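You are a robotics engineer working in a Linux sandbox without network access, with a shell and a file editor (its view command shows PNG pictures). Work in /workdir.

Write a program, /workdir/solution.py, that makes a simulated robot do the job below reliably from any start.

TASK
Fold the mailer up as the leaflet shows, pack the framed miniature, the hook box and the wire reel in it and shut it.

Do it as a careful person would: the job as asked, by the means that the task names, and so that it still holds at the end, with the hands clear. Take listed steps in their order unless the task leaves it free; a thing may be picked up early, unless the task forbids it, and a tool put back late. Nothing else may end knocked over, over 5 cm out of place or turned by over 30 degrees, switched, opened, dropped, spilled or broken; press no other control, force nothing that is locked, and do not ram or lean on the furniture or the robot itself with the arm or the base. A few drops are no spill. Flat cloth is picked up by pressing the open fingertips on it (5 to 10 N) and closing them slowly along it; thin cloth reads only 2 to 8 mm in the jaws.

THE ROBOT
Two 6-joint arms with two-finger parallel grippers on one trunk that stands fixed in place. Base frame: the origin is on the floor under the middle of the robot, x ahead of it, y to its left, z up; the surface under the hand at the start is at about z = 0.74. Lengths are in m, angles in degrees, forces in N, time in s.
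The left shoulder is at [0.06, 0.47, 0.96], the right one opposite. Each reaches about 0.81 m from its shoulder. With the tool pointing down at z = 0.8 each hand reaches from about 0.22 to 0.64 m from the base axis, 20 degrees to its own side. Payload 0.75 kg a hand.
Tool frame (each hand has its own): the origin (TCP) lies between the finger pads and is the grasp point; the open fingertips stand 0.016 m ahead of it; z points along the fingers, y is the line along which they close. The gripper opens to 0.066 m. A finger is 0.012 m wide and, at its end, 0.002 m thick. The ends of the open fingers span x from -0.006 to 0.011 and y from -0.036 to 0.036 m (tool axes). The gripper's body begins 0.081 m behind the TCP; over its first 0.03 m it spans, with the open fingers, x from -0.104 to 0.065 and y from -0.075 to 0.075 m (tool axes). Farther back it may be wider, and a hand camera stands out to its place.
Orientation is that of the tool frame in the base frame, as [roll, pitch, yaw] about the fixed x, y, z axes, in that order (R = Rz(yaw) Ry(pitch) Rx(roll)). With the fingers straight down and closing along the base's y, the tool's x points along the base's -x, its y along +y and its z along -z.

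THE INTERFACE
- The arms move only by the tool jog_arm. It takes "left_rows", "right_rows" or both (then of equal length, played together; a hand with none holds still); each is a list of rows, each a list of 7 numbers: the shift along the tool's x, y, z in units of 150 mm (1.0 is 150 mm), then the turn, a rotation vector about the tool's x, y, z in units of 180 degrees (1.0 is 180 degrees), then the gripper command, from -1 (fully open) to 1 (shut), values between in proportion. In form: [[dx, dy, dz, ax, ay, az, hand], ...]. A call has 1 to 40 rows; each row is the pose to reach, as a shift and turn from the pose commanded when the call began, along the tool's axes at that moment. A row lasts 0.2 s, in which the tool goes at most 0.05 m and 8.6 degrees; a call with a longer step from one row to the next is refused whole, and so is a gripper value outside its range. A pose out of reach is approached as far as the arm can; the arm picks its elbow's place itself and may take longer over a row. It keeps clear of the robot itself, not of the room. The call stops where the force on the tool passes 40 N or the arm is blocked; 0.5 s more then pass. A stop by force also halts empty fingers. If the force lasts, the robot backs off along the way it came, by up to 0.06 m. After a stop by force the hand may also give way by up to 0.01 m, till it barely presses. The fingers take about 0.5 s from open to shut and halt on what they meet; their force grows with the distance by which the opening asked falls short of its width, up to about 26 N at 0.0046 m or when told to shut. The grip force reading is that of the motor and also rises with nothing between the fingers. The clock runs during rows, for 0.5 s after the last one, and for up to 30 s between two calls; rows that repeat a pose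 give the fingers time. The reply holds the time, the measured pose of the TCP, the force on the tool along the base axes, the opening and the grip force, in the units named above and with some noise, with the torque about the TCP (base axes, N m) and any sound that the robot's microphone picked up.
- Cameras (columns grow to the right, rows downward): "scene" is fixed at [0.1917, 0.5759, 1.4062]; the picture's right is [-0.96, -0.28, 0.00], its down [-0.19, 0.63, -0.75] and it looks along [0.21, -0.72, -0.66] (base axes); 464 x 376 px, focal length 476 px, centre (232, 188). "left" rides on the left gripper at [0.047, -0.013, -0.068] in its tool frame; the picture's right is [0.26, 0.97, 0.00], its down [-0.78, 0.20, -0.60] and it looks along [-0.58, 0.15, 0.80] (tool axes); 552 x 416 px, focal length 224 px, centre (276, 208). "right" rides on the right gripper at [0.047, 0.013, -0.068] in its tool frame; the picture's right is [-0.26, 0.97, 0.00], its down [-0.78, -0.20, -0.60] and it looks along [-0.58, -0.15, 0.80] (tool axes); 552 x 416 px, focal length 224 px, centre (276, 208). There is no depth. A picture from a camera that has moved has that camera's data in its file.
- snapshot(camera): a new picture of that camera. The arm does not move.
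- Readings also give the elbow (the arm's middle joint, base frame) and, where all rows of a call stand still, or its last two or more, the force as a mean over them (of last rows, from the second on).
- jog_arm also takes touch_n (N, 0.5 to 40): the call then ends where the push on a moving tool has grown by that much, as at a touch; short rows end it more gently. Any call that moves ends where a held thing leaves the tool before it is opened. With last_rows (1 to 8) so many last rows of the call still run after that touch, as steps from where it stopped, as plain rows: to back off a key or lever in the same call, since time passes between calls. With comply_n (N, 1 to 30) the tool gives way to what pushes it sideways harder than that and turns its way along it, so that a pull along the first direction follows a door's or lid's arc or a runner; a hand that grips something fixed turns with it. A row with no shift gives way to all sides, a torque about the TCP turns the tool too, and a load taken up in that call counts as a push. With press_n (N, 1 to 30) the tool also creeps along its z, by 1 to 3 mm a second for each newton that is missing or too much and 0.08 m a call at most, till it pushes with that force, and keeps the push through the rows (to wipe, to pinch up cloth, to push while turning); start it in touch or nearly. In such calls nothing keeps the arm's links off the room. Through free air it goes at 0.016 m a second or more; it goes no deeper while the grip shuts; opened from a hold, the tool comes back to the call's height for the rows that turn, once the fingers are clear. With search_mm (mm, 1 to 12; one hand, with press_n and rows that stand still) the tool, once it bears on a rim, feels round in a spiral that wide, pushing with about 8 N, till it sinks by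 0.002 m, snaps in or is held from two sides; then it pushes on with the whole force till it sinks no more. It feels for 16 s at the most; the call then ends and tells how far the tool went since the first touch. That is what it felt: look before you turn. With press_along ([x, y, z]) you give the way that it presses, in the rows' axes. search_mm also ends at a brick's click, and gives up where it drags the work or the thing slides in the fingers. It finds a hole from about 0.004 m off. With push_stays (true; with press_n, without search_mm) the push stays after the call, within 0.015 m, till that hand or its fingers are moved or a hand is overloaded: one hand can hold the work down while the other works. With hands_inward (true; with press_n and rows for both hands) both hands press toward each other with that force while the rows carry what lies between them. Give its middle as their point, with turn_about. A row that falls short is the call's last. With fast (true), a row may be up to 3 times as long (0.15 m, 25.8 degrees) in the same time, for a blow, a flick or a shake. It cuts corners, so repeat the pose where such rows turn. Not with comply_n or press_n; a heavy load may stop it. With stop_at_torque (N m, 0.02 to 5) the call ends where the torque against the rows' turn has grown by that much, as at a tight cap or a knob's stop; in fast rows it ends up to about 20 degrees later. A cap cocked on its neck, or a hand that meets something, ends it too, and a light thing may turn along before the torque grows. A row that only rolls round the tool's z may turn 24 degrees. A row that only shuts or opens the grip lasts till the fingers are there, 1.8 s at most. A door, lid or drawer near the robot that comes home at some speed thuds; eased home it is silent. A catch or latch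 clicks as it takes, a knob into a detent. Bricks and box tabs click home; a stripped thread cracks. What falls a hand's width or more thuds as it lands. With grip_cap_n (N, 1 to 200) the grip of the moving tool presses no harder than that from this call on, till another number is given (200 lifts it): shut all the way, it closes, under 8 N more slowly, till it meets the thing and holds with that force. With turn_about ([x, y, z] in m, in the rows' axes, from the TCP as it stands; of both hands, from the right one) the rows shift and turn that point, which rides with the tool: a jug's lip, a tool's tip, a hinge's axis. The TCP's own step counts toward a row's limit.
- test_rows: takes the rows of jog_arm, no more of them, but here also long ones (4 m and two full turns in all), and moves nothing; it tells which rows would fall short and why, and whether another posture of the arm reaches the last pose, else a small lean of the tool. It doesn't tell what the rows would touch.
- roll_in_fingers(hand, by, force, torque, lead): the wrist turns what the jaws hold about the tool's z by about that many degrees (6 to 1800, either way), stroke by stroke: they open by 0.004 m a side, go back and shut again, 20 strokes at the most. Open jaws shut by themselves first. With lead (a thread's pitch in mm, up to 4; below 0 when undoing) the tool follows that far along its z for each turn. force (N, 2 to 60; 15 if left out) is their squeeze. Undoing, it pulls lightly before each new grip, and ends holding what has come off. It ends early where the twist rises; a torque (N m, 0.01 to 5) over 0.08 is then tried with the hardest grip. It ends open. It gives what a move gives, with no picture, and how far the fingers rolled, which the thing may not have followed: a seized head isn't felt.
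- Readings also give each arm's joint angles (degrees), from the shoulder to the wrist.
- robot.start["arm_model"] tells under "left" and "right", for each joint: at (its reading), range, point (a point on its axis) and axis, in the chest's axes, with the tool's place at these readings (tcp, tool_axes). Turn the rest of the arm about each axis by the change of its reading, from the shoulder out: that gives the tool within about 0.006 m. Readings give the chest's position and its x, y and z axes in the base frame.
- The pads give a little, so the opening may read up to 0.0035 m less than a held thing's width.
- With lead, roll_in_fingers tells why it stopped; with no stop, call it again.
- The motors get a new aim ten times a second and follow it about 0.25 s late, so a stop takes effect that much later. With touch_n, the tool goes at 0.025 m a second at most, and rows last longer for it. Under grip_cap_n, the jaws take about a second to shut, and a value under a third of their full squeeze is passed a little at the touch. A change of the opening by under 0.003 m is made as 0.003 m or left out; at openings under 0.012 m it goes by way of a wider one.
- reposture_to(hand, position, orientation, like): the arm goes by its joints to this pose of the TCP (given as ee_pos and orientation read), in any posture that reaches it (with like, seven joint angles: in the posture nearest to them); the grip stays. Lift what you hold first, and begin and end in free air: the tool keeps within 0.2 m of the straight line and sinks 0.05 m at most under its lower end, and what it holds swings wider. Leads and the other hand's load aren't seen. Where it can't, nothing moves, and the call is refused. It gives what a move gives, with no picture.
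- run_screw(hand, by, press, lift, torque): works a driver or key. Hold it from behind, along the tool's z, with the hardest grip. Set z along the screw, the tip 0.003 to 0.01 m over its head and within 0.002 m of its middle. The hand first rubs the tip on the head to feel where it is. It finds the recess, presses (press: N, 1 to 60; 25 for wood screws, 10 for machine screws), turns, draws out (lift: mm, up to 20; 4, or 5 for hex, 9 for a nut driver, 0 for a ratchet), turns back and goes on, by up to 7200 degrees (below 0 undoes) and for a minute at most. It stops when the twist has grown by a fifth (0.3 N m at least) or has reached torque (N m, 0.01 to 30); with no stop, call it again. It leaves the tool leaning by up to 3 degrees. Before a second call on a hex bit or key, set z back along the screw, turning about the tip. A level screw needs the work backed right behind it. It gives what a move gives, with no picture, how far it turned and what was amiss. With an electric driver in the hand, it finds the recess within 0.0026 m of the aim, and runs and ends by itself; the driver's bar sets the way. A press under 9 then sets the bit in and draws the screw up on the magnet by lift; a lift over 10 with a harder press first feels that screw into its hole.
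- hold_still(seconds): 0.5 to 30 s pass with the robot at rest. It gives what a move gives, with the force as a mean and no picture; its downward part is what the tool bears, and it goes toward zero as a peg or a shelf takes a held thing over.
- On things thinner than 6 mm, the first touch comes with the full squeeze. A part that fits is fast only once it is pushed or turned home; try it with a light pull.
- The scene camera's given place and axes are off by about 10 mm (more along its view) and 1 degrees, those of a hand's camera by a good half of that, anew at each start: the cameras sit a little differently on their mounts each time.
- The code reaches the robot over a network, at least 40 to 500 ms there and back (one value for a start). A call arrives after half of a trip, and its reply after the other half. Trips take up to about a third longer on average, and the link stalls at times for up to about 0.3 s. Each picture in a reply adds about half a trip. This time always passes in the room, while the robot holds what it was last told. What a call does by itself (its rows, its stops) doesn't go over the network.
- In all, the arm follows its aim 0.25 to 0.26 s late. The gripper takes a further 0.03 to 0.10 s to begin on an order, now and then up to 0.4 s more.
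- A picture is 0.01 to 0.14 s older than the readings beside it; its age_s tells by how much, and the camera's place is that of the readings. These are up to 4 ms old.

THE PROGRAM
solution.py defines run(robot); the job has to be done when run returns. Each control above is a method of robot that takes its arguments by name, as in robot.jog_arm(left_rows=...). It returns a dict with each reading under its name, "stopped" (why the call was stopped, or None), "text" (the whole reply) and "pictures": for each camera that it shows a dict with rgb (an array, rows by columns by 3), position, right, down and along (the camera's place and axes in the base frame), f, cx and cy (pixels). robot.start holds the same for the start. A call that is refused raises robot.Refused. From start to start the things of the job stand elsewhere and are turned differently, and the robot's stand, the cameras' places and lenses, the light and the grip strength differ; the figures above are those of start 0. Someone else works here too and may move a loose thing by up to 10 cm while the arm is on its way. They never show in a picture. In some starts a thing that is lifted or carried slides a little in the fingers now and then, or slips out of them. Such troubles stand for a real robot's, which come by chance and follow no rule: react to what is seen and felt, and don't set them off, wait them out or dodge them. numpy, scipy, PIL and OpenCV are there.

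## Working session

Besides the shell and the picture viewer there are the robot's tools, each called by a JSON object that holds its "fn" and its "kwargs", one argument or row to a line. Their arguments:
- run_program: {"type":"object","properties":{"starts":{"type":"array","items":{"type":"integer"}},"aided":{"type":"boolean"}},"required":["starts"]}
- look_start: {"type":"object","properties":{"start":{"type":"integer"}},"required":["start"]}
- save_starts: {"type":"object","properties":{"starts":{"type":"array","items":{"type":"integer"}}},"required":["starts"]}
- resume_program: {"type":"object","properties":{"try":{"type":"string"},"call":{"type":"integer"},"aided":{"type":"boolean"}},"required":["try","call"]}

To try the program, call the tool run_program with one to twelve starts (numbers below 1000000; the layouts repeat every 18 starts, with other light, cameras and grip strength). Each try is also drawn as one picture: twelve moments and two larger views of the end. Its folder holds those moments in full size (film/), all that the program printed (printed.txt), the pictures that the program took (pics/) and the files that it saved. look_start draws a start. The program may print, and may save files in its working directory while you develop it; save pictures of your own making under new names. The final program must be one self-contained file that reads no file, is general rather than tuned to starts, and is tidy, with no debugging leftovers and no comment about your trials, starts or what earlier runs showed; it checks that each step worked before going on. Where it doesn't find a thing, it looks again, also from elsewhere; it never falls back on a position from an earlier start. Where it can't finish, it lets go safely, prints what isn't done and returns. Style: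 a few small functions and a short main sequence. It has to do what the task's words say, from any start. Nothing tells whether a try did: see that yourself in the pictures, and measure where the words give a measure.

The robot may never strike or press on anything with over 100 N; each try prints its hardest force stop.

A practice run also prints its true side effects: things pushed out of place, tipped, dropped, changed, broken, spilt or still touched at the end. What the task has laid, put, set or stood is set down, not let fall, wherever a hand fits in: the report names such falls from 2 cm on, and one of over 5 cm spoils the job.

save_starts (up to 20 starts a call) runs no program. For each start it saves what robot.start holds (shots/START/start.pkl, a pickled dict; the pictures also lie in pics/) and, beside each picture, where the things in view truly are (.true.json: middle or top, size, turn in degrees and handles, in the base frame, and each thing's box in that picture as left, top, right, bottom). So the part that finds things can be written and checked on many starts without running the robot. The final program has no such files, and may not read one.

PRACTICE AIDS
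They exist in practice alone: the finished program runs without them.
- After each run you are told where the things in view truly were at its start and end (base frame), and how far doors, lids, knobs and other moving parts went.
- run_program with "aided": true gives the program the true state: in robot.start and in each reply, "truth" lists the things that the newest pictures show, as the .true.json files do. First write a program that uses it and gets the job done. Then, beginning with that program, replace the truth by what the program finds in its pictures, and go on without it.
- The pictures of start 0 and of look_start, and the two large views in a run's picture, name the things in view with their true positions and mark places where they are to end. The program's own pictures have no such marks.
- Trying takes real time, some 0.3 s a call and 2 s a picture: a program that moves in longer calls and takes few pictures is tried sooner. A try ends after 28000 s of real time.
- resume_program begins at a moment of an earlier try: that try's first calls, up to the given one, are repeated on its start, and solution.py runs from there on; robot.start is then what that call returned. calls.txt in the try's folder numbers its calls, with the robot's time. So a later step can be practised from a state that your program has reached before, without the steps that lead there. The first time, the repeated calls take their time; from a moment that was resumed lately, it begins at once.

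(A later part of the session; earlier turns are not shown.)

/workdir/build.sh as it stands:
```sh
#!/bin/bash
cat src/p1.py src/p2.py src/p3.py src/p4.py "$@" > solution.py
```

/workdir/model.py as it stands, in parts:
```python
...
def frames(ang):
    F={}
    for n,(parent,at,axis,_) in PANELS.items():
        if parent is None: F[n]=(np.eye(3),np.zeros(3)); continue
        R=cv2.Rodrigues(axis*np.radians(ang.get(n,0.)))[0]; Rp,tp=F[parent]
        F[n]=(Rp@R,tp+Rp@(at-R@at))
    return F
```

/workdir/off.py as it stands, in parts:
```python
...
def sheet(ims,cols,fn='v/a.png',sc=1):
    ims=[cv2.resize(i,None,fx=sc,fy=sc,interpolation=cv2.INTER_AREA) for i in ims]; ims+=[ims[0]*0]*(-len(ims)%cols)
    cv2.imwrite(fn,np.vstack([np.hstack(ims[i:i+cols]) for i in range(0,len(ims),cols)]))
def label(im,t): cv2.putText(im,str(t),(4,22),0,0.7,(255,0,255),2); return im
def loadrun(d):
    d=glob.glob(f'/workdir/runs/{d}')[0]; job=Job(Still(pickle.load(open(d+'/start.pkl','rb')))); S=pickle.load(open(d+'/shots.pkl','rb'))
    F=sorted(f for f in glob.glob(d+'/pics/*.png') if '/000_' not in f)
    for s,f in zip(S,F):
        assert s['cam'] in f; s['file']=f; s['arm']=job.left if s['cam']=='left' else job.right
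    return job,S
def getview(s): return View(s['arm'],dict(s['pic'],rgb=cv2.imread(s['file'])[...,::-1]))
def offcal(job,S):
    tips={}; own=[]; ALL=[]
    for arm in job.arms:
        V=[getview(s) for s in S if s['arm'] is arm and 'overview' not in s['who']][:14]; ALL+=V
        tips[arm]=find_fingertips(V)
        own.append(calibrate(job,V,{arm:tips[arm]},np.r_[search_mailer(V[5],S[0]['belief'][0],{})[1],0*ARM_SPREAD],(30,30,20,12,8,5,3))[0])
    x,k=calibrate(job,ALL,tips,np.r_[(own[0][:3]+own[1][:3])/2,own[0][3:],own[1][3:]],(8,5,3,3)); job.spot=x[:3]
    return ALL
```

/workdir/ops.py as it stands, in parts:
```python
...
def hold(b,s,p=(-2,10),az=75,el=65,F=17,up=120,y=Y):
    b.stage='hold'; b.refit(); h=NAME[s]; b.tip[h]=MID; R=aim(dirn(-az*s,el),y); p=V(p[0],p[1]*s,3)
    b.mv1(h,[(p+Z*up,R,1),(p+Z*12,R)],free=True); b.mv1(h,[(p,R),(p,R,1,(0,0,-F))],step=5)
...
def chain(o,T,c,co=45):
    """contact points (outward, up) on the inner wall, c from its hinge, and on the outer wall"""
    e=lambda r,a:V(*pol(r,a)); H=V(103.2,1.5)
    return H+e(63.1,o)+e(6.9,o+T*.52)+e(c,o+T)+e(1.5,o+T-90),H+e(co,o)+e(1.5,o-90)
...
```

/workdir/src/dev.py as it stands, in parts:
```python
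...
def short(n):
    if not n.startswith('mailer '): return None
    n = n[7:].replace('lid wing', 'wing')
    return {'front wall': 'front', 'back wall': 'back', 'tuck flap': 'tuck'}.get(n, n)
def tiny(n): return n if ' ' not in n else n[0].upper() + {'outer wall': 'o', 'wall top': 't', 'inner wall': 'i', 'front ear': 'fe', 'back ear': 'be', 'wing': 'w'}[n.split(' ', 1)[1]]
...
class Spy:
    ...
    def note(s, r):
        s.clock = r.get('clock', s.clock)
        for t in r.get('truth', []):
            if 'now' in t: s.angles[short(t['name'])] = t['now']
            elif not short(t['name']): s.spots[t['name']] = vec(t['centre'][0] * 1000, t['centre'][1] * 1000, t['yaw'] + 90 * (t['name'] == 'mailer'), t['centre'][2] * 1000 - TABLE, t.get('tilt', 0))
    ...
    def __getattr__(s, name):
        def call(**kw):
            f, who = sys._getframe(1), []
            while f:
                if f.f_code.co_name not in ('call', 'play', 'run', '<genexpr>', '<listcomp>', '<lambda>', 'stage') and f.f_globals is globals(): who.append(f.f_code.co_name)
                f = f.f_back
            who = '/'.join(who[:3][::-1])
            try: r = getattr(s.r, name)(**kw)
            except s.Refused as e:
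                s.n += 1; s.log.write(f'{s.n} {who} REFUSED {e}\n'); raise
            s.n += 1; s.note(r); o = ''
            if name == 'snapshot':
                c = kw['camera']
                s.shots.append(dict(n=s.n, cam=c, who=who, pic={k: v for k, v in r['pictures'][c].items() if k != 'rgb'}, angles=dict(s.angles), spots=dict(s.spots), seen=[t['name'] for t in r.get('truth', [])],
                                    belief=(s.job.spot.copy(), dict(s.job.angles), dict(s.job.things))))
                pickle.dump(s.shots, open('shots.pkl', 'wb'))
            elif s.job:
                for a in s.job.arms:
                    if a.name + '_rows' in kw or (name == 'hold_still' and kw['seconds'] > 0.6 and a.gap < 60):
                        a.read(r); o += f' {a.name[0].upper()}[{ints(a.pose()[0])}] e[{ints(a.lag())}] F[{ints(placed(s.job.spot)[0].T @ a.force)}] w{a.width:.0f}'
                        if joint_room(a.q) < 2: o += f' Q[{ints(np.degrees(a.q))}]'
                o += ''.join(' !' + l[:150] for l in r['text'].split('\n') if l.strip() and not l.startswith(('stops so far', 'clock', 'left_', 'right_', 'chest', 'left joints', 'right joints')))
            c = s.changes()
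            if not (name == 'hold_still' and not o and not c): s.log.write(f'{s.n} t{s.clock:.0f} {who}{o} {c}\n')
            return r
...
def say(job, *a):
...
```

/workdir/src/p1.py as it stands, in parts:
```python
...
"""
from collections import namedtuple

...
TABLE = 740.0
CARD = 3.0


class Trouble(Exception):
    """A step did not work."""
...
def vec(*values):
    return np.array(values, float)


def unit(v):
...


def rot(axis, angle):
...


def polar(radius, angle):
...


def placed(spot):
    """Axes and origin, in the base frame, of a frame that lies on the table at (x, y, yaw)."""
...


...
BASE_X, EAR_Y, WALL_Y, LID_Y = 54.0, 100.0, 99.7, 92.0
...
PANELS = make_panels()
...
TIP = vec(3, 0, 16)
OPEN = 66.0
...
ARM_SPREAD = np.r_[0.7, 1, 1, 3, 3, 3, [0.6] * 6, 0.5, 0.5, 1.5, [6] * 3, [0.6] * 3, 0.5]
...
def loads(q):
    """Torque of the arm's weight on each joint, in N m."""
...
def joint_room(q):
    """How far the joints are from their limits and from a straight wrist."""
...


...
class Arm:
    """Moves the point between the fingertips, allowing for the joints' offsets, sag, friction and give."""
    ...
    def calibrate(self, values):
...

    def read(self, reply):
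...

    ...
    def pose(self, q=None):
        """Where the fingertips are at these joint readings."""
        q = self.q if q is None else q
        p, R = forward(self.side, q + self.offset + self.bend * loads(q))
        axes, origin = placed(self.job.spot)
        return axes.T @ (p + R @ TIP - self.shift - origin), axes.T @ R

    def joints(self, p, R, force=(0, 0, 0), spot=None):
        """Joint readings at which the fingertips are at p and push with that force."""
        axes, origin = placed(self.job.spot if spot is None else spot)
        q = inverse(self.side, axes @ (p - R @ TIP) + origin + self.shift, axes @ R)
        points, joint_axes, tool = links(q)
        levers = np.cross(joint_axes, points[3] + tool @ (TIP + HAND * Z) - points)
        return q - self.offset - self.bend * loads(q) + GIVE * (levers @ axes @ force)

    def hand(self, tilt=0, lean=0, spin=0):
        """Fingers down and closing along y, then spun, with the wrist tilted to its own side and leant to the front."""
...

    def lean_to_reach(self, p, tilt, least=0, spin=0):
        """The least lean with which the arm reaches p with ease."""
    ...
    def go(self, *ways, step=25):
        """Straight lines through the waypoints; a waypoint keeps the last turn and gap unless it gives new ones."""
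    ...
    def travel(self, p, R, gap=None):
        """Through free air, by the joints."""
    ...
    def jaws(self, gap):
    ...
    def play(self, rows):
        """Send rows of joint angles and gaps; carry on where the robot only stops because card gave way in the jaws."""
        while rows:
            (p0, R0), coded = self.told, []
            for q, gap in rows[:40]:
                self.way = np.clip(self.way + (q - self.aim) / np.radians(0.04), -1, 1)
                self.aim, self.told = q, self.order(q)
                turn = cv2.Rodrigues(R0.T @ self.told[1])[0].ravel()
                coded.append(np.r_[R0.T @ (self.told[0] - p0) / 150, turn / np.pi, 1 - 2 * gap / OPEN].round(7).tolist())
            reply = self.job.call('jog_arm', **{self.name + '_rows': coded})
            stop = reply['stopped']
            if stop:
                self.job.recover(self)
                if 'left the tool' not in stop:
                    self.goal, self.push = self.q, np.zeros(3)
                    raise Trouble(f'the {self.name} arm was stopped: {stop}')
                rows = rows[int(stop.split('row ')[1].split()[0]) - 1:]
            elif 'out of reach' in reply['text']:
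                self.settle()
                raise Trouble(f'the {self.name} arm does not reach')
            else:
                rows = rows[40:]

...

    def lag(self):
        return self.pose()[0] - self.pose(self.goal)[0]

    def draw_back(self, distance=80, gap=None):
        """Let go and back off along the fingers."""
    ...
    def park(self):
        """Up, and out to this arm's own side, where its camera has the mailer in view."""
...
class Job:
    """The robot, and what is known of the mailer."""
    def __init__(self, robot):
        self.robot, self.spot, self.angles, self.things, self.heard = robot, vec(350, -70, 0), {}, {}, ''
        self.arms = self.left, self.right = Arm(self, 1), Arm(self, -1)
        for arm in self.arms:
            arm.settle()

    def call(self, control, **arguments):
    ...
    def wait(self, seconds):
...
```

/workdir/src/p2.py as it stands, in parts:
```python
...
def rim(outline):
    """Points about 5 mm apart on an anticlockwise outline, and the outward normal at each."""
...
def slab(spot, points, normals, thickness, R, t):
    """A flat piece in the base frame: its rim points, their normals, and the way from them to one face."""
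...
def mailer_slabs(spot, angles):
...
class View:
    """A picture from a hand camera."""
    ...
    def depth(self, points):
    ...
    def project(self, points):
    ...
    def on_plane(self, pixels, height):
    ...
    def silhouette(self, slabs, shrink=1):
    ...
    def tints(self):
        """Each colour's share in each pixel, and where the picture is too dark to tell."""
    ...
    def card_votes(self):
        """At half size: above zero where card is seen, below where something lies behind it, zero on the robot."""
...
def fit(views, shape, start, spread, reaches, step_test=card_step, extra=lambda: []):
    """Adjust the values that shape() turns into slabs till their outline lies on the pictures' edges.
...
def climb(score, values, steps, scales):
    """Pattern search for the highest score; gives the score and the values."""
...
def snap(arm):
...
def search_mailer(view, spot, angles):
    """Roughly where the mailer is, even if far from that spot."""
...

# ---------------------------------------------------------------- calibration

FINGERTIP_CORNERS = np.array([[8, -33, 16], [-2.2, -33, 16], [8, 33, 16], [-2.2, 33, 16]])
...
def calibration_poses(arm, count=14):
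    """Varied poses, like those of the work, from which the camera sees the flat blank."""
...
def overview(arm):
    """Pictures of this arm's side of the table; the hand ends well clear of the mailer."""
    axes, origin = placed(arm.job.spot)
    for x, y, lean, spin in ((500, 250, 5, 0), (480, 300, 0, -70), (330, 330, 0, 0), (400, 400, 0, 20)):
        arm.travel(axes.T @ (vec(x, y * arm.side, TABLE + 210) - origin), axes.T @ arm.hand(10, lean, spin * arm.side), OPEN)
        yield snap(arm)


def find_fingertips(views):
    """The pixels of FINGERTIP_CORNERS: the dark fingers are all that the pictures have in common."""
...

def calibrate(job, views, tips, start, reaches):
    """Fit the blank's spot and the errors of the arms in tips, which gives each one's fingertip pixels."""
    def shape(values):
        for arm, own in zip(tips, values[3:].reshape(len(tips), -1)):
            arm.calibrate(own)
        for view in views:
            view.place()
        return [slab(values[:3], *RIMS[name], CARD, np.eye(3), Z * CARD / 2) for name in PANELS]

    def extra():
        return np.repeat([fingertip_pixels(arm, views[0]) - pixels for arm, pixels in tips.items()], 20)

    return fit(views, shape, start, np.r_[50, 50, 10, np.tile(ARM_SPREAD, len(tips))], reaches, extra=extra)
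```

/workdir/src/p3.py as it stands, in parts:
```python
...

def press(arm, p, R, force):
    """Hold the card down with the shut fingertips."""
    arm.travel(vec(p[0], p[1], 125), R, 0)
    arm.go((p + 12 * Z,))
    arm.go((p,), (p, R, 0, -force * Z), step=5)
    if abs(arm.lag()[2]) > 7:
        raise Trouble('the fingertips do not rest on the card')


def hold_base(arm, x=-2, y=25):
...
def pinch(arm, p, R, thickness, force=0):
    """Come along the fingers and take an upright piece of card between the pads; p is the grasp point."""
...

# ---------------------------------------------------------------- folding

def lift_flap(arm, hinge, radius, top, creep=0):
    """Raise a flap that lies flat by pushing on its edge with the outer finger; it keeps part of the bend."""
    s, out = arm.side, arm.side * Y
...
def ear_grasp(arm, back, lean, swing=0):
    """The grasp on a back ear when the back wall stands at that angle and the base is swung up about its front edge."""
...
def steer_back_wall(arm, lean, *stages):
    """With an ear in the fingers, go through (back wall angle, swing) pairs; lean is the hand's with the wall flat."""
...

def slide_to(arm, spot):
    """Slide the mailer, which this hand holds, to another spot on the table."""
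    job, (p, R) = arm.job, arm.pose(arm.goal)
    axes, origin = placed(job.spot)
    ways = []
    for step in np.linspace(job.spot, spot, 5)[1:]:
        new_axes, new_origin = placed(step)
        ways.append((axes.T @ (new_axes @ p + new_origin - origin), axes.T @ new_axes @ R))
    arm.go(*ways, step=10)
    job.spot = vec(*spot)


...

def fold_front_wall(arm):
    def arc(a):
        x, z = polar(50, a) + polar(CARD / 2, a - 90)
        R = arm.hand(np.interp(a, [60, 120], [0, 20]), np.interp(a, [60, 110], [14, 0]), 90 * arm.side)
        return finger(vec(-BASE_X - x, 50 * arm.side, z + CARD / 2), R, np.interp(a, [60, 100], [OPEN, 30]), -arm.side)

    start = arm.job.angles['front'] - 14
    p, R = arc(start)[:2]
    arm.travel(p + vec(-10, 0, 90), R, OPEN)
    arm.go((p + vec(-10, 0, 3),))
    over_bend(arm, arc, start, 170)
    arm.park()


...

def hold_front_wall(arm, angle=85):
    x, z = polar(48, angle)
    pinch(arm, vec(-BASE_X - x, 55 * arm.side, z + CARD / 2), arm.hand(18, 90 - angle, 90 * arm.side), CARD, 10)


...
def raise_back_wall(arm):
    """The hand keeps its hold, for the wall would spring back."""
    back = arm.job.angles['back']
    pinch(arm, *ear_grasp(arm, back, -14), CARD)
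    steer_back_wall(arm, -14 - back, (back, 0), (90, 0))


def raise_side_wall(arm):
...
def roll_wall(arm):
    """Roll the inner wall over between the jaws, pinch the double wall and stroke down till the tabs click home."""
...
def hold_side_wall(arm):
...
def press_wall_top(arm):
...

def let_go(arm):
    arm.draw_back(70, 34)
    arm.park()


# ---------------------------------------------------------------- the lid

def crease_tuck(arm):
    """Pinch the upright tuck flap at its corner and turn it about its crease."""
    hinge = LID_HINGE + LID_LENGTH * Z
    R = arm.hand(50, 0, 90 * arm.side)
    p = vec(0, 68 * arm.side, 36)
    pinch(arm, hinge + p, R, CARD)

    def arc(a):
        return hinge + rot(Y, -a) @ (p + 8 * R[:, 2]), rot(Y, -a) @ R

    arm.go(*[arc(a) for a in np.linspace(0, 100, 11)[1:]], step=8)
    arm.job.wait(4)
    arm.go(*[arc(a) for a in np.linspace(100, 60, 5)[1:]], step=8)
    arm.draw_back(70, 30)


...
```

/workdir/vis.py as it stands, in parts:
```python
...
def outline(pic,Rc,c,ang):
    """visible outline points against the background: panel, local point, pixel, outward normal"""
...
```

```bash
cd /workdir; cat >> src/p2.py <<'E'


# ---------------------------------------------------------------- finding things

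def oblong(length, width):
    return np.array([[1, 1, 0], [-1, 1, 0], [-1, -1, 0], [1, -1, 0]]) * vec(length, width, 0) / 2


# A thing is gripped across its y; place, lean and spin are those of the hand when it sets the thing down in the box.
Thing = namedtuple('Thing', 'outline width height place lean spin')
THINGS = {'framed miniature': Thing(oblong(84, 58), 58, 16, (0, 34), 24, 0),
          'hook box': Thing(oblong(38, 55), 55, 17, (-21, -35), 3, 180),
          'wire reel': Thing(np.array([[*polar(22, a), 0] for a in range(0, 360, 10)]), 44, 17, (22, -40), 30, 0)}


def thing_slabs(name, spot):
    thing = THINGS[name]
    return [slab(spot, *rim(thing.outline), thing.height, np.eye(3), Z * thing.height / 2)]


def is_table(red, green, blue):
    return (green - red > 0.012) & (green - blue > -0.02)


def has_colour(name, red, green, blue):
    return {'framed miniature': (green - blue > 0.14) & (green - blue > 1.7 * (red - green)) & (red > green),
            'hook box': (blue - red > 0.1) & (blue - green > 0.04),
            'wire reel': (red - green > 0.15) & (green - blue < 0.4 * (red - green))}[name]


def thing_step(profile):
    """A thing differs in colour from the table round it, which shadows do not."""
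    table = unit(np.median(profile[:, -3:], (0, 1)))
    signal = np.linalg.norm(profile - (profile @ table)[..., None] * table, axis=2)
    share = signal / (profile.sum(2) + 10)
    return np.minimum(signal, 50), (share[:, :-12] > share[:, 12:] + 0.02) & (share[:, 12:] < 0.045)


def in_box(job, spot):
    axes, origin = placed(job.spot)
    return np.all(abs(axes.T @ (placed(spot)[1] - origin)) < (BASE_X, EAR_Y, 1))


def spot_thing(view, name):
    """Where the thing lies, if this picture shows it well enough."""
    thing, (*tints, dark) = THINGS[name], view.tints()
    coloured = np.uint8(has_colour(name, *tints) & ~dark)
    votes = np.select([coloured > 0, dark, is_table(*tints)], [1, 0, -1], 0.5).astype('f4')
    patches = cv2.findContours(cv2.morphologyEx(coloured, cv2.MORPH_CLOSE, np.ones((5, 5))), cv2.RETR_EXTERNAL,
                               cv2.CHAIN_APPROX_NONE)[0]
    area, found = cv2.contourArea(thing.outline[:, :2].astype('f4')), []
    for patch in sorted(patches, key=len)[-8:]:
        points = view.on_plane(patch[:, 0], thing.height)
        middle, size, yaw = cv2.minAreaRect(points[:, :2].astype('f4'))
        if not 0.3 < size[0] * size[1] / area < 2.5 or np.linalg.norm(points[0] - view.eye) > 450:
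            continue
        if in_box(view.arm.job, (*middle, 0)):
            found += [(0.6, vec(*middle, 0))] if cv2.contourArea(patch) > 60 and name != 'framed miniature' else []
            continue
        spot = max((climb(lambda spot: np.sum(votes * view.silhouette(thing_slabs(name, spot))), vec(*middle, yaw + turn),
                          vec(1, 1, 2), (4, 2, 1)) for turn in (0, 90)), key=lambda r: r[0])[1]
        spot, support = fit([view], lambda spot: thing_slabs(name, spot), spot, vec(4, 4, 6), (4, 3, 2), thing_step)
        found.append((support / len(rim(thing.outline)[0]), spot))
    support, spot = max(found, key=lambda r: r[0], default=(0, None))
    return spot if support >= 0.55 else None


CELL, MAP_CORNER = 4, vec(100, -700)


def map_table(views, spot):
    """A grid over the base frame's x and y that marks the bare table and the flat blank at that spot."""
    cells = np.stack(np.mgrid[:200, :350], 2) * CELL + MAP_CORNER
    points = np.c_[cells.reshape(-1, 2), np.full(200 * 350, TABLE)]
    votes = np.zeros((200, 350), 'f4')
    for view in views:
        *tints, dark = view.tints()
        near = (view.depth(points) > 30) & (np.linalg.norm(points - view.eye, axis=1) < 3 * (view.eye[2] - TABLE))
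        pixels = np.where(near[:, None], view.project(points), -9).reshape(200, 350, 2).astype('f4')
        votes += cv2.remap(np.select([dark, is_table(*tints)], [0, 1], -0.6).astype('f4'), pixels, None, cv2.INTER_NEAREST)
    free = np.uint8(votes > 0)
    for points, normals, _ in mailer_slabs(spot, {}):
        cv2.fillPoly(free, [np.int32(((points + 12 * normals)[:, :2] - MAP_CORNER) / CELL + 0.5)[:, ::-1]], 1)
    return cv2.medianBlur(free, 3)
E
cat > t8.py <<'E'
exec(open('off.py').read())
ims=[]
for n in sys.argv[1:]:
    job,S=loadrun(n); ALL=offcal(job,S); V=[getview(s) for s in S]; t=time.time()
    free=map_table(V,job.spot); im=cv2.cvtColor(free*255,cv2.COLOR_GRAY2BGR); print(n,time.time()-t,job.spot-S[0]['spots']['mailer'][:3])
    for p,_,_ in mailer_slabs(job.spot,{}): cv2.polylines(im,[np.int32((p[:,:2]-MAP_CORNER)/CELL)[:,::-1]],True,(0,150,255))
    for name in THINGS:
        t=time.time(); T=S[0]['spots'][name][:3] if name in S[0]['spots'] else S[-1]['spots'][name][:3]; o=[]
        for i,v in enumerate(V):
            sp=spot_thing(v,name)
            if sp is not None:
                e=sp-T; e[2]=(e[2]+(90 if name=='hook box' else 0)+90)%180-90 if name!='wire reel' else 0; o.append(f'{i}:{",".join(str(int(round(x))) for x in e)}')
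        print('  ',name,*o,f'{time.time()-t:.1f}s')
    ims.append(label(im[::-1,::-1].copy(),n[4:]))
sheet(ims,3,sc=1.3)
E
python3 t8.py 052_start{5,6,11,14,15}
```

```text
052_start5 0.43201231956481934 [-1.3 -1.5  0.2]
   framed miniature 4:0,-1,0 5:0,0,0 6:0,-1,0 20:2,-2,0 21:2,-3,0 29:2,2,-1 33:1,4,-1 1.2s
   hook box 0:-3,-3,0 1:-3,-4,1 2:-2,-2,-1 3:-3,-2,0 16:-2,-8,2 24:-4,-4,0 25:-3,-3,0 30:-2,-3,1 37:-3,-2,-2 0.8s
   wire reel 0:-3,-3,0 1:-4,-3,0 2:-3,-2,0 3:-3,-1,0 8:-1,-3,0 9:-3,-3,0 12:-3,-2,0 14:-3,-3,0 17:-4,-3,0 22:-4,-3,0 23:-3,-3,0 24:-3,-3,0 28:-2,-2,0 30:-2,-2,0 37:-3,-1,0 2.3s
052_start6 0.40314221382141113 [ 2.9 -0.6 -0.6]
   framed miniature 18:3,0,1 19:4,1,0 20:4,-1,0 21:4,-1,0 0.8s
   hook box 0:0,-2,0 1:1,-1,0 2:1,-1,1 3:1,-1,1 23:2,-2,-2 24:3,-1,-1 37:6,-2,0 0.8s
   wire reel 0:1,-2,0 1:1,-1,0 2:0,0,0 3:0,-1,0 8:1,1,0 12:1,2,0 25:2,-1,0 28:3,-1,0 31:3,-1,0 1.5s
052_start11 0.41898274421691895 [ 3.4  1.8 -0.1]
   framed miniature 4:2,2,-1 5:3,2,0 6:3,2,0 8:5,2,0 18:5,4,-1 19:2,5,-1 20:3,2,0 21:3,2,0 29:5,4,-1 31:5,6,-1 33:5,6,-1 36:4,1,-1 1.7s
   hook box 1:2,2,0 3:4,3,1 23:2,0,0 0.6s
   wire reel 1:1,3,0 2:3,2,0 17:2,2,0 37:2,2,0 0.8s
052_start14 0.41512179374694824 [ 0.3 -5.9 -0.6]
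   framed miniature 18:7,-9,-1 19:6,-8,0 21:5,-9,1 0.8s
   hook box 3:-7,-5,-1 6:-6,-7,-1 12:-6,-10,60 13:-7,-8,-2 23:-6,-7,-1 37:-2,-6,0 0.9s
   wire reel 0:-5,-10,0 1:-5,-9,0 2:-4,-8,0 3:-5,-8,0 25:-1,-13,0 27:-4,-10,0 29:-3,-10,0 32:-4,-8,0 1.1s
052_start15 0.4208695888519287 [-3.5  0.1  0.2]
   framed miniature 4:-5,1,0 5:-6,2,0 6:-5,2,0 18:-5,0,0 31:-7,10,1 32:-6,13,3 36:-2,2,0 1.3s
   hook box 3:-2,0,1 0.9s
   wire reel 0:-2,-1,0 2:-1,3,0 3:-2,2,0 6:-1,0,0 7:0,-1,0 16:-1,1,0 17:-1,-1,0 22:-2,2,0 23:-2,2,0 24:-2,2,0 25:-1,2,0 37:-1,3,0 2.1s
```

View /workdir/v/a.png

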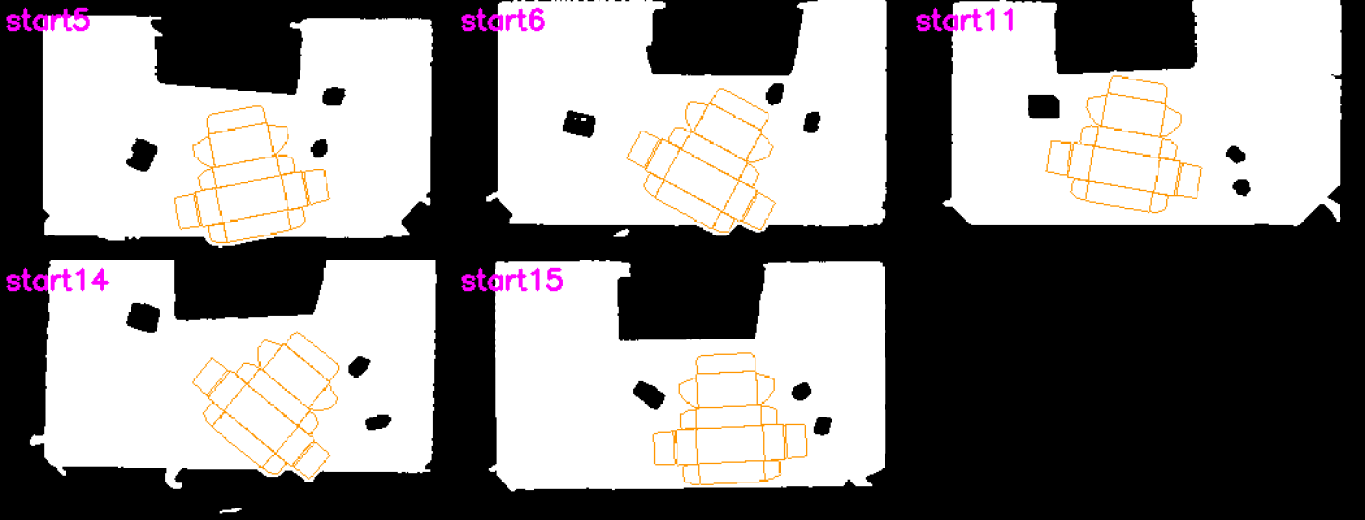

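```bash
cd /workdir; python3 - <<'E'
s=open('src/p2.py').read()
s=s.replace('''# ---------------------------------------------------------------- calibration
''','''def fit_mailer(view, spot, angles, expected):
    """The spot, the bends and the support that a picture gives, if the expected bends may or may not have come about."""
    votes, changed = view.card_votes(), list(expected)

    def search(start):
        def score(values):
            slabs = mailer_slabs(values[:3], angles | dict(zip(changed, values[3:])))
            return np.sum(votes * view.silhouette(slabs, 2)) - np.sum(abs(values - start) / steps) * 4

        steps = np.r_[1, 1, 0.5, [4] * len(changed)]
        return climb(score, start, steps, (8, 4, 2, 1))

    starts = [np.r_[spot, [guess[name] for name in changed]] for guess in (expected, angles)[:1 + bool(expected)]]
    values = max(map(search, starts), key=lambda r: r[0])[1]
    bent = changed + [name for name in PANELS if angles[name] and name not in changed]
    start = np.r_[values, [angles[name] for name in bent[len(changed):]]]
    spread = np.r_[2, 2, 1, [3] * len(changed), [1] * (len(bent) - len(changed))]
    values, support = fit([view], lambda values: mailer_slabs(values[:3], angles | dict(zip(bent, values[3:]))), start, spread,
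                          (8, 5, 3, 3))
    return values[:3], angles | dict(zip(bent, values[3:])), support


def look(arm):
    """Bring the mailer's spot and bends up to date, from this hand's parking place or from higher up."""
    job = arm.job
    for raised in (0, 1, 2):
        if raised:
            arm.travel(vec(-40, 150 * arm.side, 160 + 40 * raised), arm.hand(20, 10, 35 * raised * arm.side), OPEN)
        view = snap(arm)
        spot = search_mailer(view, job.spot, job.angles | job.expected)[1] if raised else job.spot
        spot, angles, support = fit_mailer(view, spot, job.angles, job.expected)
        if support >= 40:
            job.spot, job.angles, job.expected = spot, angles, {}
            return
    raise Trouble('the mailer is not in sight')


# ---------------------------------------------------------------- calibration
''')
s=s.replace('''    return cv2.medianBlur(free, 3)
''','''    free[:34] = 1
    return cv2.medianBlur(free, 3)


def room_map(free):
    """For each cell, how far the nearest obstacle is; below zero inside one."""
    return CELL * (cv2.distanceTransform(free, cv2.DIST_L2, 5) - cv2.distanceTransform(1 - free, cv2.DIST_L2, 5))


def room_at(room, points):
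    """The room round points of the base frame; there is more higher up, for the leaflet leans back."""
    cells = np.clip(np.int32((points[:, :2] - MAP_CORNER) / CELL + 0.5), 0, np.array(room.shape) - 1)
    return room[tuple(cells.T)] + 0.45 * (points[:, 2] - TABLE)
''')
s=s.replace("marks the bare table and the flat blank at that spot.","marks the bare table, the air before it and the flat blank at that spot.")
open('src/p2.py','w').write(s)

s=open('src/p1.py').read()
s=s.replace("""        self.robot, self.spot, self.angles, self.things, self.heard = robot, vec(350, -70, 0), {}, {}, ''
""","""        self.robot, self.heard, self.table, self.things = robot, '', None, {}
        self.spot, self.angles, self.expected = vec(*WORK_SPOT), dict.fromkeys(PANELS, 0.0), {}
""")
s=s.replace("""CARD = 3.0
""","""CARD = 3.0
WORK_SPOT = (365, -15, 0)  # x, y and yaw in the base frame at which both arms reach all of the mailer
""")
s=s.replace("""            reply = self.job.call('jog_arm', **{self.name + '_rows': coded})
""","""            try:
                reply = self.job.call('jog_arm', **{self.name + '_rows': coded})
            except self.job.robot.Refused as refusal:
                self.aim, self.told = before
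                self.goal = self.aim
                raise Trouble(f'the {self.name} arm refused a move: {refusal}')
""")
s=s.replace("""            (p0, R0), coded = self.told, []
""","""            before, (p0, R0), coded = (self.aim, self.told), self.told, []
""")
s=s.replace("""    def lag(self):""","""    def in_frame(self, p, R=np.eye(3)):
        \"\"\"A pose of the base frame in the mailer's frame.\"\"\"
        axes, origin = placed(self.job.spot)
        return axes.T @ (p - origin), axes.T @ R

    def lag(self):""")
s=s.replace("""        axes, origin = placed(self.job.spot)
        return axes.T @ (p + R @ TIP - self.shift - origin), axes.T @ R
""","""        return self.in_frame(p + R @ TIP - self.shift, R)
""")
s=s.replace("""    def joints(self, p, R, force=(0, 0, 0), spot=None):""","""    def joints(self, p, R, force=(0, 0, 0)):""").replace("placed(self.job.spot if spot is None else spot)","placed(self.job.spot)")
open('src/p1.py','w').write(s)

s=open('src/p2.py').read()
s=s.replace("""    axes, origin = placed(arm.job.spot)
    for x, y, lean, spin in ((500, 250, 5, 0), (480, 300, 0, -70), (330, 330, 0, 0), (400, 400, 0, 20)):
        arm.travel(axes.T @ (vec(x, y * arm.side, TABLE + 210) - origin), axes.T @ arm.hand(10, lean, spin * arm.side), OPEN)
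""","""    for x, y, lean, spin in ((500, 270, 5, 0), (480, 320, 0, -70), (330, 330, 0, 0), (400, 400, 0, 20)):
        arm.travel(*arm.in_frame(vec(x, y * arm.side, TABLE + 210), arm.hand(10, lean, spin * arm.side)), OPEN)
""")
s=s.replace("""    axes, origin = placed(job.spot)
    return np.all(abs(axes.T @ (placed(spot)[1] - origin)) < (BASE_X, EAR_Y, 1))""","""    return np.all(abs(job.left.in_frame(placed(spot)[1])[0]) < (BASE_X, EAR_Y, 1))""")
open('src/p2.py','w').write(s)

s=open('src/p3.py').read()
a=s.index('def slide_to'); b=s.index('def fold_front_wall')
s=s[:a]+'''def better_spot(job, angles):
    """The spot nearest to WORK_SPOT to which the blank, so bent, can slide without touching anything."""
    room = room_map(job.table)
    points = np.concatenate(mailer_slabs((0, 0, 0), angles), 1)[0, ::3] - TABLE * Z
    points = np.vstack([points, [(0, y, 0) for y in (-255, 255)]])

    def score(spot):
        path = map(placed, np.linspace(job.spot, spot, 7)[1:])
        tight = sum(max(0, 12 - room_at(room, points @ axes.T + origin).min()) for axes, origin in path)
        return -np.linalg.norm((spot - WORK_SPOT) * (3, 1, 4)) - 5 * tight

    return max((climb(score, start, vec(3, 3, 1), (8, 4, 2, 1)) for start in (job.spot, vec(*WORK_SPOT))), key=lambda r: r[0])[1]


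def slide_to(arm, spot):
    """Slide the mailer, which this hand holds, to another spot on the table."""
    job, (p, R) = arm.job, arm.pose(arm.goal)
    path = map(placed, np.linspace(job.spot, spot, 7)[1:])
    arm.go(*[(*arm.in_frame(axes @ p + origin, axes @ R), None, arm.push) for axes, origin in path], step=10)
    job.spot = vec(*spot)


def drag_blank(arm):
    """Press the flat blank with both open fingertips and draw it nearer."""
    p = vec(0, 0, CARD)
    press(arm, p, arm.hand(0, arm.lean_to_reach(p, 0)), 7, OPEN)
    slide_to(arm, better_spot(arm.job, {}))
    arm.park()


def crease_walls(arm):
    """Start the back wall, move the blank within reach of both arms, and start the front wall by swinging the rest."""
    job, other, back = arm.job, arm.job.other(arm), arm.job.angles['back']
    lean = -15 - back
    pinch(arm, *ear_grasp(arm, back, -15), CARD)
    steer_back_wall(arm, lean, (back, 0), (48, 0))
    job.wait(2)
    steer_back_wall(arm, lean, (48, 0), (32, 0))
    job.angles['back'] = 32
    slide_to(arm, better_spot(job, job.angles))
    other.park()
    expected, job.expected = job.expected, {}
    look(other)
    job.expected = expected
    press(other, vec(-95, 40 * other.side, CARD), other.hand(15, 0, 180), 17)
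    steer_back_wall(arm, lean, (30, 0), (8, 30), (4, 62))
    job.wait(5)
    steer_back_wall(arm, lean, (4, 62), (10, 31))
    other.draw_back(110)
    other.park()
    steer_back_wall(arm, lean, (10, 31), (30, 0), (62, 0))
    job.wait(5)
    steer_back_wall(arm, lean, (62, 0), (37, 0))
    let_go(arm)


'''+s[b:]
s=s.replace('''def press(arm, p, R, force):
    """Hold the card down with the shut fingertips."""
    arm.travel(vec(p[0], p[1], 125), R, 0)
    arm.go((p + 12 * Z,))
    arm.go((p,), (p, R, 0, -force * Z), step=5)''','''def press(arm, p, R, force, gap=0):
    """Come from above and press on something with the fingertips."""
    arm.travel(vec(p[0], p[1], 125), R, gap)
    arm.go((p + 12 * Z,))
    arm.go((p,), (p, R, gap, -force * Z), step=5)''')
s=s.replace("raise Trouble('the fingertips do not rest on the card')","raise Trouble('the fingertips do not rest where they should')")
s=s.replace('''def hold_front_wall(arm, angle=85):
    x, z = polar(48, angle)
    pinch(arm, vec(-BASE_X - x, 55 * arm.side, z + CARD / 2), arm.hand(18, 90 - angle, 90 * arm.side), CARD, 10)
''','''def hold_front_wall(arm):
    """Hold the wall just short of upright, so that its ears swing in clear of the base."""
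    def grasp(angle):
        x, z = polar(48, angle)
        return vec(-BASE_X - x, 55 * arm.side, z + CARD / 2), rot(Y, angle - 90) @ arm.hand(18, 0, 90 * arm.side)

    pinch(arm, *grasp(arm.job.angles['front']), CARD)
    p, R = grasp(85)
    arm.go((p + 8 * R[:, 2], R), (p + 8 * R[:, 2], R, 0, -10 * Z), step=6)
''')
a=s.index('def let_go'); b=s.index('# ---------------------------------------------------------------- the lid')
s=s[:a]+s[b:]
s=s.replace('''

# ---------------------------------------------------------------- folding
''','''

def let_go(arm):
    arm.draw_back(70, max(arm.gap, 34) if arm.width > 1 else None)
    arm.park()


# ---------------------------------------------------------------- folding
''')
s=s.replace("""    arm.draw_back(70, 30)
""","""    let_go(arm)
""")
open('src/p3.py','w').write(s)
E
cat > src/p4.py <<'E'


# ---------------------------------------------------------------- packing

HAND_CORNERS = np.array([[65, 0, -82], [-107, 0, -112], [0, 76, -85], [0, -76, -85]])


def carry_path(arm, name, turn):
    """Poses from the grasp on a thing, turned so from its place in the box, round the lid to the side of the box."""
    thing, start = THINGS[name], arm.in_frame(placed(arm.job.things[name])[1])[0]
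    R, ahead = arm.hand(0, thing.lean, thing.spin), vec(6 * np.tan(np.radians(thing.lean)), 0, 0)
    stops = np.array([(*start[:2], 4, turn), (*start[:2], 42, turn), (start[0], arm.side * max(abs(start[1]), 255), 42, turn),
                      (-20, arm.side * 255, 42, 0), (-20, arm.side * 200, 92, 0), (*thing.place, 92, 0), (*thing.place, 30, 0),
                      (*thing.place, CARD + 3.5, 0)])
    steps = [stops[0]] + [step for a, b in zip(stops, stops[1:])
                          for step in np.linspace(a, b, 2 + int(abs(b - a)[3] / 10))[1:]]
    return [(step[:3] + rot(Z, step[3]) @ ahead, rot(Z, step[3]) @ R) for step in steps]


def ease(arm, path, room):
    """The least margin of the joints, and of the hand from the leaflet, the mailer and the robot's stand."""
    axes, origin = placed(arm.job.spot)
    corners = np.vstack([p + HAND_CORNERS @ R.T for p, R in path[:-4]])
    in_base = corners @ axes.T + origin
    margins = [room_at(room, in_base), np.max(abs(corners) - (60, 148, 230), 1), np.max(in_base[:, ::2] - (170, 845), 1)]
    return min(np.min(margins) / 3, *(joint_room(arm.joints(p, R)) for p, R in path))


def plan_carry(arm, name):
    """The easiest path, or None where the thing lies out of reach."""
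    job, round_thing = arm.job, len(THINGS[name].outline) > 4
    room = room_map(cv2.morphologyEx(job.table, cv2.MORPH_CLOSE, np.ones((25, 25))))
    turns = (job.things[name][2] - job.spot[2]) % 180 + np.arange(-360, 181, 20 if round_thing else 180)
    paths = {turn: carry_path(arm, name, turn) for turn in turns}
    margins = {turn: ease(arm, path, room) for turn, path in paths.items()}
    turn = max(turns, key=lambda turn: min(margins[turn], 10) - abs(turn) / 100)
    return paths[turn] if margins[turn] > 2 else None


def search_thing(job, name):
    """Look over both sides of the table and into the box, beginning where the thing was last seen."""
    first = job.left if job.things.pop(name, Y)[1] > 0 else job.right
    for arm in first, job.other(first):
        arm.park()
        for view in chain([snap(arm)], overview(arm), peek_in_box(arm)):
            spot = spot_thing(view, name)
            if spot is not None:
                job.things[name] = spot
                break
        arm.park()
        if name in job.things:
            return
    raise Trouble(f'the {name} is not in sight')


def peek_in_box(arm):
    arm.park()
    for y in (60, -20):
        arm.travel(vec(-25, y * arm.side, 140), arm.hand(0, 20), OPEN)
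        yield snap(arm)


def hover(arm, name, p, R):
    """Go above the thing and look at it once more; tells whether it still lies as it did."""
    job, (now, _) = arm.job, arm.pose(arm.goal)
    if np.linalg.norm(now - p) > 130:
        arm.travel(vec(p[0], arm.side * max(abs(p[1]), 255), 150), R, OPEN)
    arm.travel(p + 75 * Z, R, OPEN)
    spot = spot_thing(snap(arm), name)
    if spot is None:
        search_thing(job, name)
        return False
    moved, job.things[name] = np.linalg.norm((spot - job.things[name])[:2]), spot
    return moved < 15


def drag_thing(arm, name):
    """Press on the thing and draw it toward the place beside the box."""
    def top():
        return arm.in_frame(placed(arm.job.things[name])[1])[0] + THINGS[name].height * Z

    p = top()
    away = p - arm.in_frame(vec(60, 470 * arm.side, 0))[0]
    turn = rot(Z, np.degrees(np.arctan2(away[1], away[0])))
    R = next((turn @ arm.hand(0, k) for k in range(10, 45, 5) if arm.joints(p, turn @ arm.hand(0, k))[1] < np.radians(60)),
             turn @ arm.hand(0, 45))
    if hover(arm, name, p, R):
        p = top()
        arm.go((p + 12 * Z, R, 16))
        arm.go((p,), (p, R, None, -5 * Z), step=5)
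        to = p + 75 * unit((vec(60, 330 * arm.side, 0) - p) * (1, 1, 0))
        arm.go((to, R, None, -5 * Z), (to,), (to + 70 * Z, R, OPEN), step=10)
        arm.job.things[name][:2] += (placed(arm.job.spot)[0] @ (to - p))[:2]


def holds(arm, name):
    return abs(arm.width + 1 - THINGS[name].width) < 5


def carry(arm, name, path):
    """Take the thing along the path into the box; if that fails with it in the hand, put it back."""
    arm.go((path[0][0] + 22 * Z, path[0][1]))
    arm.go(path[0], step=6)
    if arm.lag()[2] > 6:
        raise Trouble(f'the fingers came down on the {name}')
    arm.jaws(THINGS[name].width + 3)
    arm.jaws(0)
    done = 1
    try:
        for end, step in ((2, 10), (-4, 20), (-2, 20), (-1, 12), (len(path), 5)):
            if not holds(arm, name):
                raise Trouble(f'the {name} is not in the fingers')
            arm.go(*path[done:end], step=step)
            done = end % (len(path) + 1) - (end < 0)
        if not holds(arm, name) or arm.lag()[2] > 9:
            raise Trouble(f'the {name} did not go down into the box')
    except Trouble:
        if holds(arm, name):
            arm.go(*path[:done][::-1], step=15)
            arm.jaws(OPEN)
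        raise
    arm.jaws(min(OPEN, THINGS[name].width + 7))
    arm.go((path[-1][0] + 100 * Z,), step=12)


def pack(job, name):
    for _ in range(8):
        if name not in job.things:
            search_thing(job, name)
        if in_box(job, job.things[name]):
            return
        arm = job.left if job.left.in_frame(placed(job.things[name])[1])[0][1] > 0 else job.right
        path = plan_carry(arm, name)
        if path is None:
            drag_thing(arm, name)
        elif hover(arm, name, *path[0]):
            carry(arm, name, plan_carry(arm, name) or path)
            job.things[name] = job.spot
            return arm.park()
    raise Trouble(f'the {name} cannot be picked up')


# ---------------------------------------------------------------- the steps

def survey(job):
    """Calibrate both arms on the flat blank, and find the things and the free table."""
    start_views = [View(arm, job.robot.start['pictures'][arm.name]) for arm in job.arms]
    job.spot = max((search_mailer(view, job.spot, {}) for view in start_views), key=lambda r: r[0])[1]
    views, tips, fits = list(overview(job.right)), {}, []
    for arm in job.arms:
        own = []
        for p, R in calibration_poses(arm):
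            arm.travel(p, R, OPEN)
            own.append(snap(arm))
        tips[arm] = find_fingertips(own)
        spot = search_mailer(own[len(own) // 3], job.spot, {})[1]
        values, support = calibrate(own, {arm: tips[arm]}, np.r_[spot, 0 * ARM_SPREAD], (30, 30, 20, 12, 8, 5, 3))
        if support < 90 * len(own):
            raise Trouble('the flat blank is not seen well enough')
        job.spot = values[:3]
        fits.append(values)
        views += own + (list(overview(arm)) if arm is job.left else [])
    job.spot = calibrate(views, tips, np.r_[(fits[0][:3] + fits[1][:3]) / 2, fits[0][3:], fits[1][3:]], (8, 5, 3, 3))[0][:3]
    job.table = map_table(views, job.spot)
    for name in THINGS:
        spots = [spot for spot in (spot_thing(view, name) for view in views) if spot is not None]
        if spots:
            job.things[name] = min(spots, key=lambda spot: np.linalg.norm((spots - spot)[:, :2], axis=1).sum())
    for arm in job.arms[::-1]:
        arm.park()


def bend(arm, action, least, expected):
    """Do the action, unless it is done, and see that the first of the expected panels is then bent by at least that angle."""
    job = arm.job
    expected = {name if name in PANELS else f'{arm.name} {name}': angle for name, angle in expected.items()}
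    name = next(iter(expected))
    if job.angles[name] < least:
        look(arm)
        job.expected = expected
        action(arm)
        look(arm)
    if job.angles[name] < least:
        raise Trouble(f'the {name} panel is not bent far enough')


@contextmanager
def held(arm, hold):
    """This hand holds the mailer while the other one works."""
    look(arm)
    hold(arm)
    yield arm.job.other(arm)
    let_go(arm)


def bring_within_reach(job):
    if any(arm.lean_to_reach(vec(80, 105 * arm.side, 0), 15) > 22 for arm in job.arms):
        arm = min(job.arms, key=lambda arm: arm.joints(CARD * Z, arm.hand())[1])
        look(arm)
        drag_blank(arm)
        job.other(arm).park()


def fold_back_ears(job):
    for holder in job.right, job.left:
        with held(holder, hold_base) as arm:
            bend(arm, fold_back_ear, 75, {'back ear': 92})


def start_walls(job):
    bend(job.right, crease_walls, 16, {'front': 30, 'back': 28})


def raise_front_wall(job):
    with held(job.left, lambda arm: hold_base(arm, 35, 40)) as arm:
        bend(arm, fold_front_wall, 84, {'front': 96})
        bend(arm, start_side_flap, 12, {'inner wall': 24, 'wall top': 3})
    with held(job.right, lambda arm: hold_base(arm, 10, 40)) as arm:
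        bend(arm, start_side_flap, 12, {'inner wall': 24, 'wall top': 3})


def fold_front_ears(job):
    for holder in job.arms:
        with held(holder, hold_front_wall) as arm:
            job.angles['front'] = 85
            bend(arm, fold_front_ear, 75, {'front ear': 92})
        job.expected = {'front': 90}


def roll_side_wall(arm):
    """The hand ends pinching the double wall; tells whether the tabs clicked."""
    bend(arm, raise_side_wall, 30, {'outer wall': 44, 'wall top': 6, 'inner wall': 38})
    bend(arm, crease_wall_top, 32, {'wall top': 48, 'outer wall': 50, 'inner wall': 38})
    arm.job.expected = {f'{arm.name} {name}': angle for name, angle in ROLLED.items()}
    return roll_wall(arm)


ROLLED = {'outer wall': 90, 'wall top': 80, 'inner wall': 99}


def is_rolled(arm):
    return arm.job.angles[arm.name + ' outer wall'] > 78


def roll_side_walls(job):
    left, right = job.arms
    clicked = dict.fromkeys(job.arms, False)
    if is_rolled(left):
        look(left)
        hold_side_wall(left)
    else:
        with held(right, raise_back_wall):
            clicked[left] = roll_side_wall(left)
    if not is_rolled(right):
        job.angles |= job.expected
        clicked[right] = roll_side_wall(right)
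    for arm in job.arms:
        let_go(arm)
    for arm in job.arms[::-1]:
        job.expected |= {f'{arm.name} {name}': angle for name, angle in ROLLED.items()}
        look(arm)
        if not is_rolled(arm):
            raise Trouble(f'the {arm.name} side wall did not lock')
        if not clicked[arm]:
            press_wall_top(arm)
            let_go(arm)


def pack_things(job):
    for name in THINGS:
        pack(job, name)


def fold_lid_flaps(job):
    with held(job.left, hold_side_wall) as arm:
        bend(arm, crease_tuck, 40, {'tuck': 58, 'lid': 2})
        bend(arm, fold_wing, 84, {'wing': 94, 'lid': 5})
    with held(job.right, hold_side_wall) as arm:
        bend(arm, fold_wing, 84, {'wing': 94, 'lid': 5})


def close_lid(job):
    with held(job.left, press_wall_top) as arm:
        bend(arm, shut_lid, 82, {'lid': 90, 'tuck': 90})


STEPS = {'look the table over': survey,
         'bring the blank within reach': bring_within_reach,
         'fold the back ears': fold_back_ears,
         'start the front and back walls': start_walls,
         'raise the front wall': raise_front_wall,
         'fold the front ears': fold_front_ears,
         'roll the side walls over': roll_side_walls,
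         'pack the things': pack_things,
         'fold the lid wings and the tuck flap': fold_lid_flaps,
         'shut the lid': close_lid}


def hands_off(job):
    for arm in job.arms:
        for move in let_go, Arm.park:
            try:
                move(arm)
                break
            except Trouble as trouble:
                print(trouble)


def attempt(job, step):
    """Try a step up to three times; tells whether it worked."""
    for _ in range(3):
        try:
            step(job)
            return True
        except Trouble as trouble:
            print(trouble)
            hands_off(job)
    return False


def run(robot):
    job, to_do = Job(robot), list(STEPS)
    while to_do and attempt(job, STEPS[to_do[0]]):
        to_do.pop(0)
    print('Not done: ' + ', '.join(to_do) if to_do else 'The mailer is folded, packed and shut.')
E
sed -i 's/^from collections import namedtuple/from collections import namedtuple\nfrom contextlib import contextmanager\nfrom itertools import chain/' src/p1.py
sed -i 's/def calibrate(job, views/def calibrate(views/' src/p2.py; sed -i 's/calibrate(job,/calibrate(/g' off.py
python3 - <<'E'
s=open('/workdir/src/p3.py').read()
s=s.replace("""    steer_back_wall(arm, -14 - back, (back, 0), (90, 0))
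""","""    steer_back_wall(arm, -14 - back, (back, 0), (90, 0))
    arm.job.angles['back'] = 89
""")
open('/workdir/src/p3.py','w').write(s)
E
cat >> src/dev.py <<'E'


# ---- truth-checked looks, stage saves
USE_TRUTH, RESUME, LAST = True, None, 99
def believed(job, spot):
    """a true spot in the frame that the calibration settled on"""
    (A, a), (B, b) = placed(job.frames[0]), placed(job.frames[1])
    return vec(*(B @ A.T @ (placed(spot)[1] - a) + b)[:2], spot[2] + job.frames[1][2] - job.frames[0][2])
real_look = look
def look(arm):
    job, spy = arm.job, arm.job.robot
    expected, before = dict(job.expected), dict(job.angles)
    spy.context = dict(expected=expected)
    if hasattr(spy.r, 'G'):
        job.angles |= job.expected; job.expected = {}; return
    try: real_look(arm)
    except Trouble:
        if not USE_TRUTH: raise
        say(job, 'LOOK FAILED'); job.expected = {}
    if 'mailer' not in spy.spots: return
    true, seen = believed(job, spy.spots['mailer']), [short(n) for n in spy.shots[-1]['seen']]
    e = job.spot - true; bad = {n: (job.angles[n], spy.angles[n]) for n in seen if n in spy.angles and abs(job.angles[n] - spy.angles[n]) > 5}
    wrong = np.linalg.norm(e[:2]) > 3 or abs(e[2]) > 1.5
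    say(job, 'look err', e, *[f'{tiny(n)} {a:.0f}/{b:.0f}' for n, (a, b) in bad.items()], 'WRONG' * int(wrong))
    if USE_TRUTH:
        if wrong: job.spot = true
        for n in seen:
            if n in spy.angles and (n in expected or job.angles[n] or abs(spy.angles[n]) > 3): job.angles[n] = spy.angles[n]
        for n in expected:
            if n not in seen: job.angles[n] = expected[n]
def save(job, k):
    spy = job.robot; job.robot = None
    pickle.dump((spy.n, k, pickle.dumps(job.__dict__ | dict(arms=None, left=job.left.__dict__ | dict(job=None), right=job.right.__dict__ | dict(job=None))), spy.angles, spy.spots), open(f'stage{k}.pkl', 'wb')); job.robot = spy
def run(robot):
    spy = Spy(robot); first = 0
    pickle.dump(robot.start, open('start.pkl', 'wb'))
    if RESUME:
        n, first, state, spy.angles, spy.spots = pickle.loads(RESUME); state = pickle.loads(state); spy.n = n; spy.note(robot.start)
        job = Job.__new__(Job); job.__dict__.update(state); job.robot = spy
        for h in 'left', 'right':
            arm = Arm.__new__(Arm); arm.__dict__.update(state[h]); arm.job = job; setattr(job, h, arm)
        job.arms = job.left, job.right
    else: job = Job(spy)
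    spy.job = job
    for k, (name, step) in list(enumerate(STEPS.items()))[first:LAST + 1]:
        if k: save(job, k)
        say(job, '=====', k, name); t = time.process_time()
        for i in range(TRIES):
            try: step(job); break
            except Trouble as e:
                say(job, 'TROUBLE', e); print(k, 'TROUBLE', e); hands_off(job)
        else: break
        if k == 0 and 'mailer' in spy.spots: job.frames = spy.spots['mailer'].copy(), job.spot.copy()
        say(job, 'state', *[f'{tiny(n)}={a:.0f}' for n, a in spy.angles.items() if abs(a) > 1], 'spot', job.spot, f'cpu {time.process_time() - t:.0f}')
    save(job, 99)
TRIES = 2
E
sed -i "s/belief=(s.job.spot.copy(), dict(s.job.angles), dict(s.job.things))))/belief=(s.job.spot.copy(), dict(s.job.angles), dict(s.job.things)), expected=dict(s.job.expected)))/" src/dev.py
```

```text
(no output)
```

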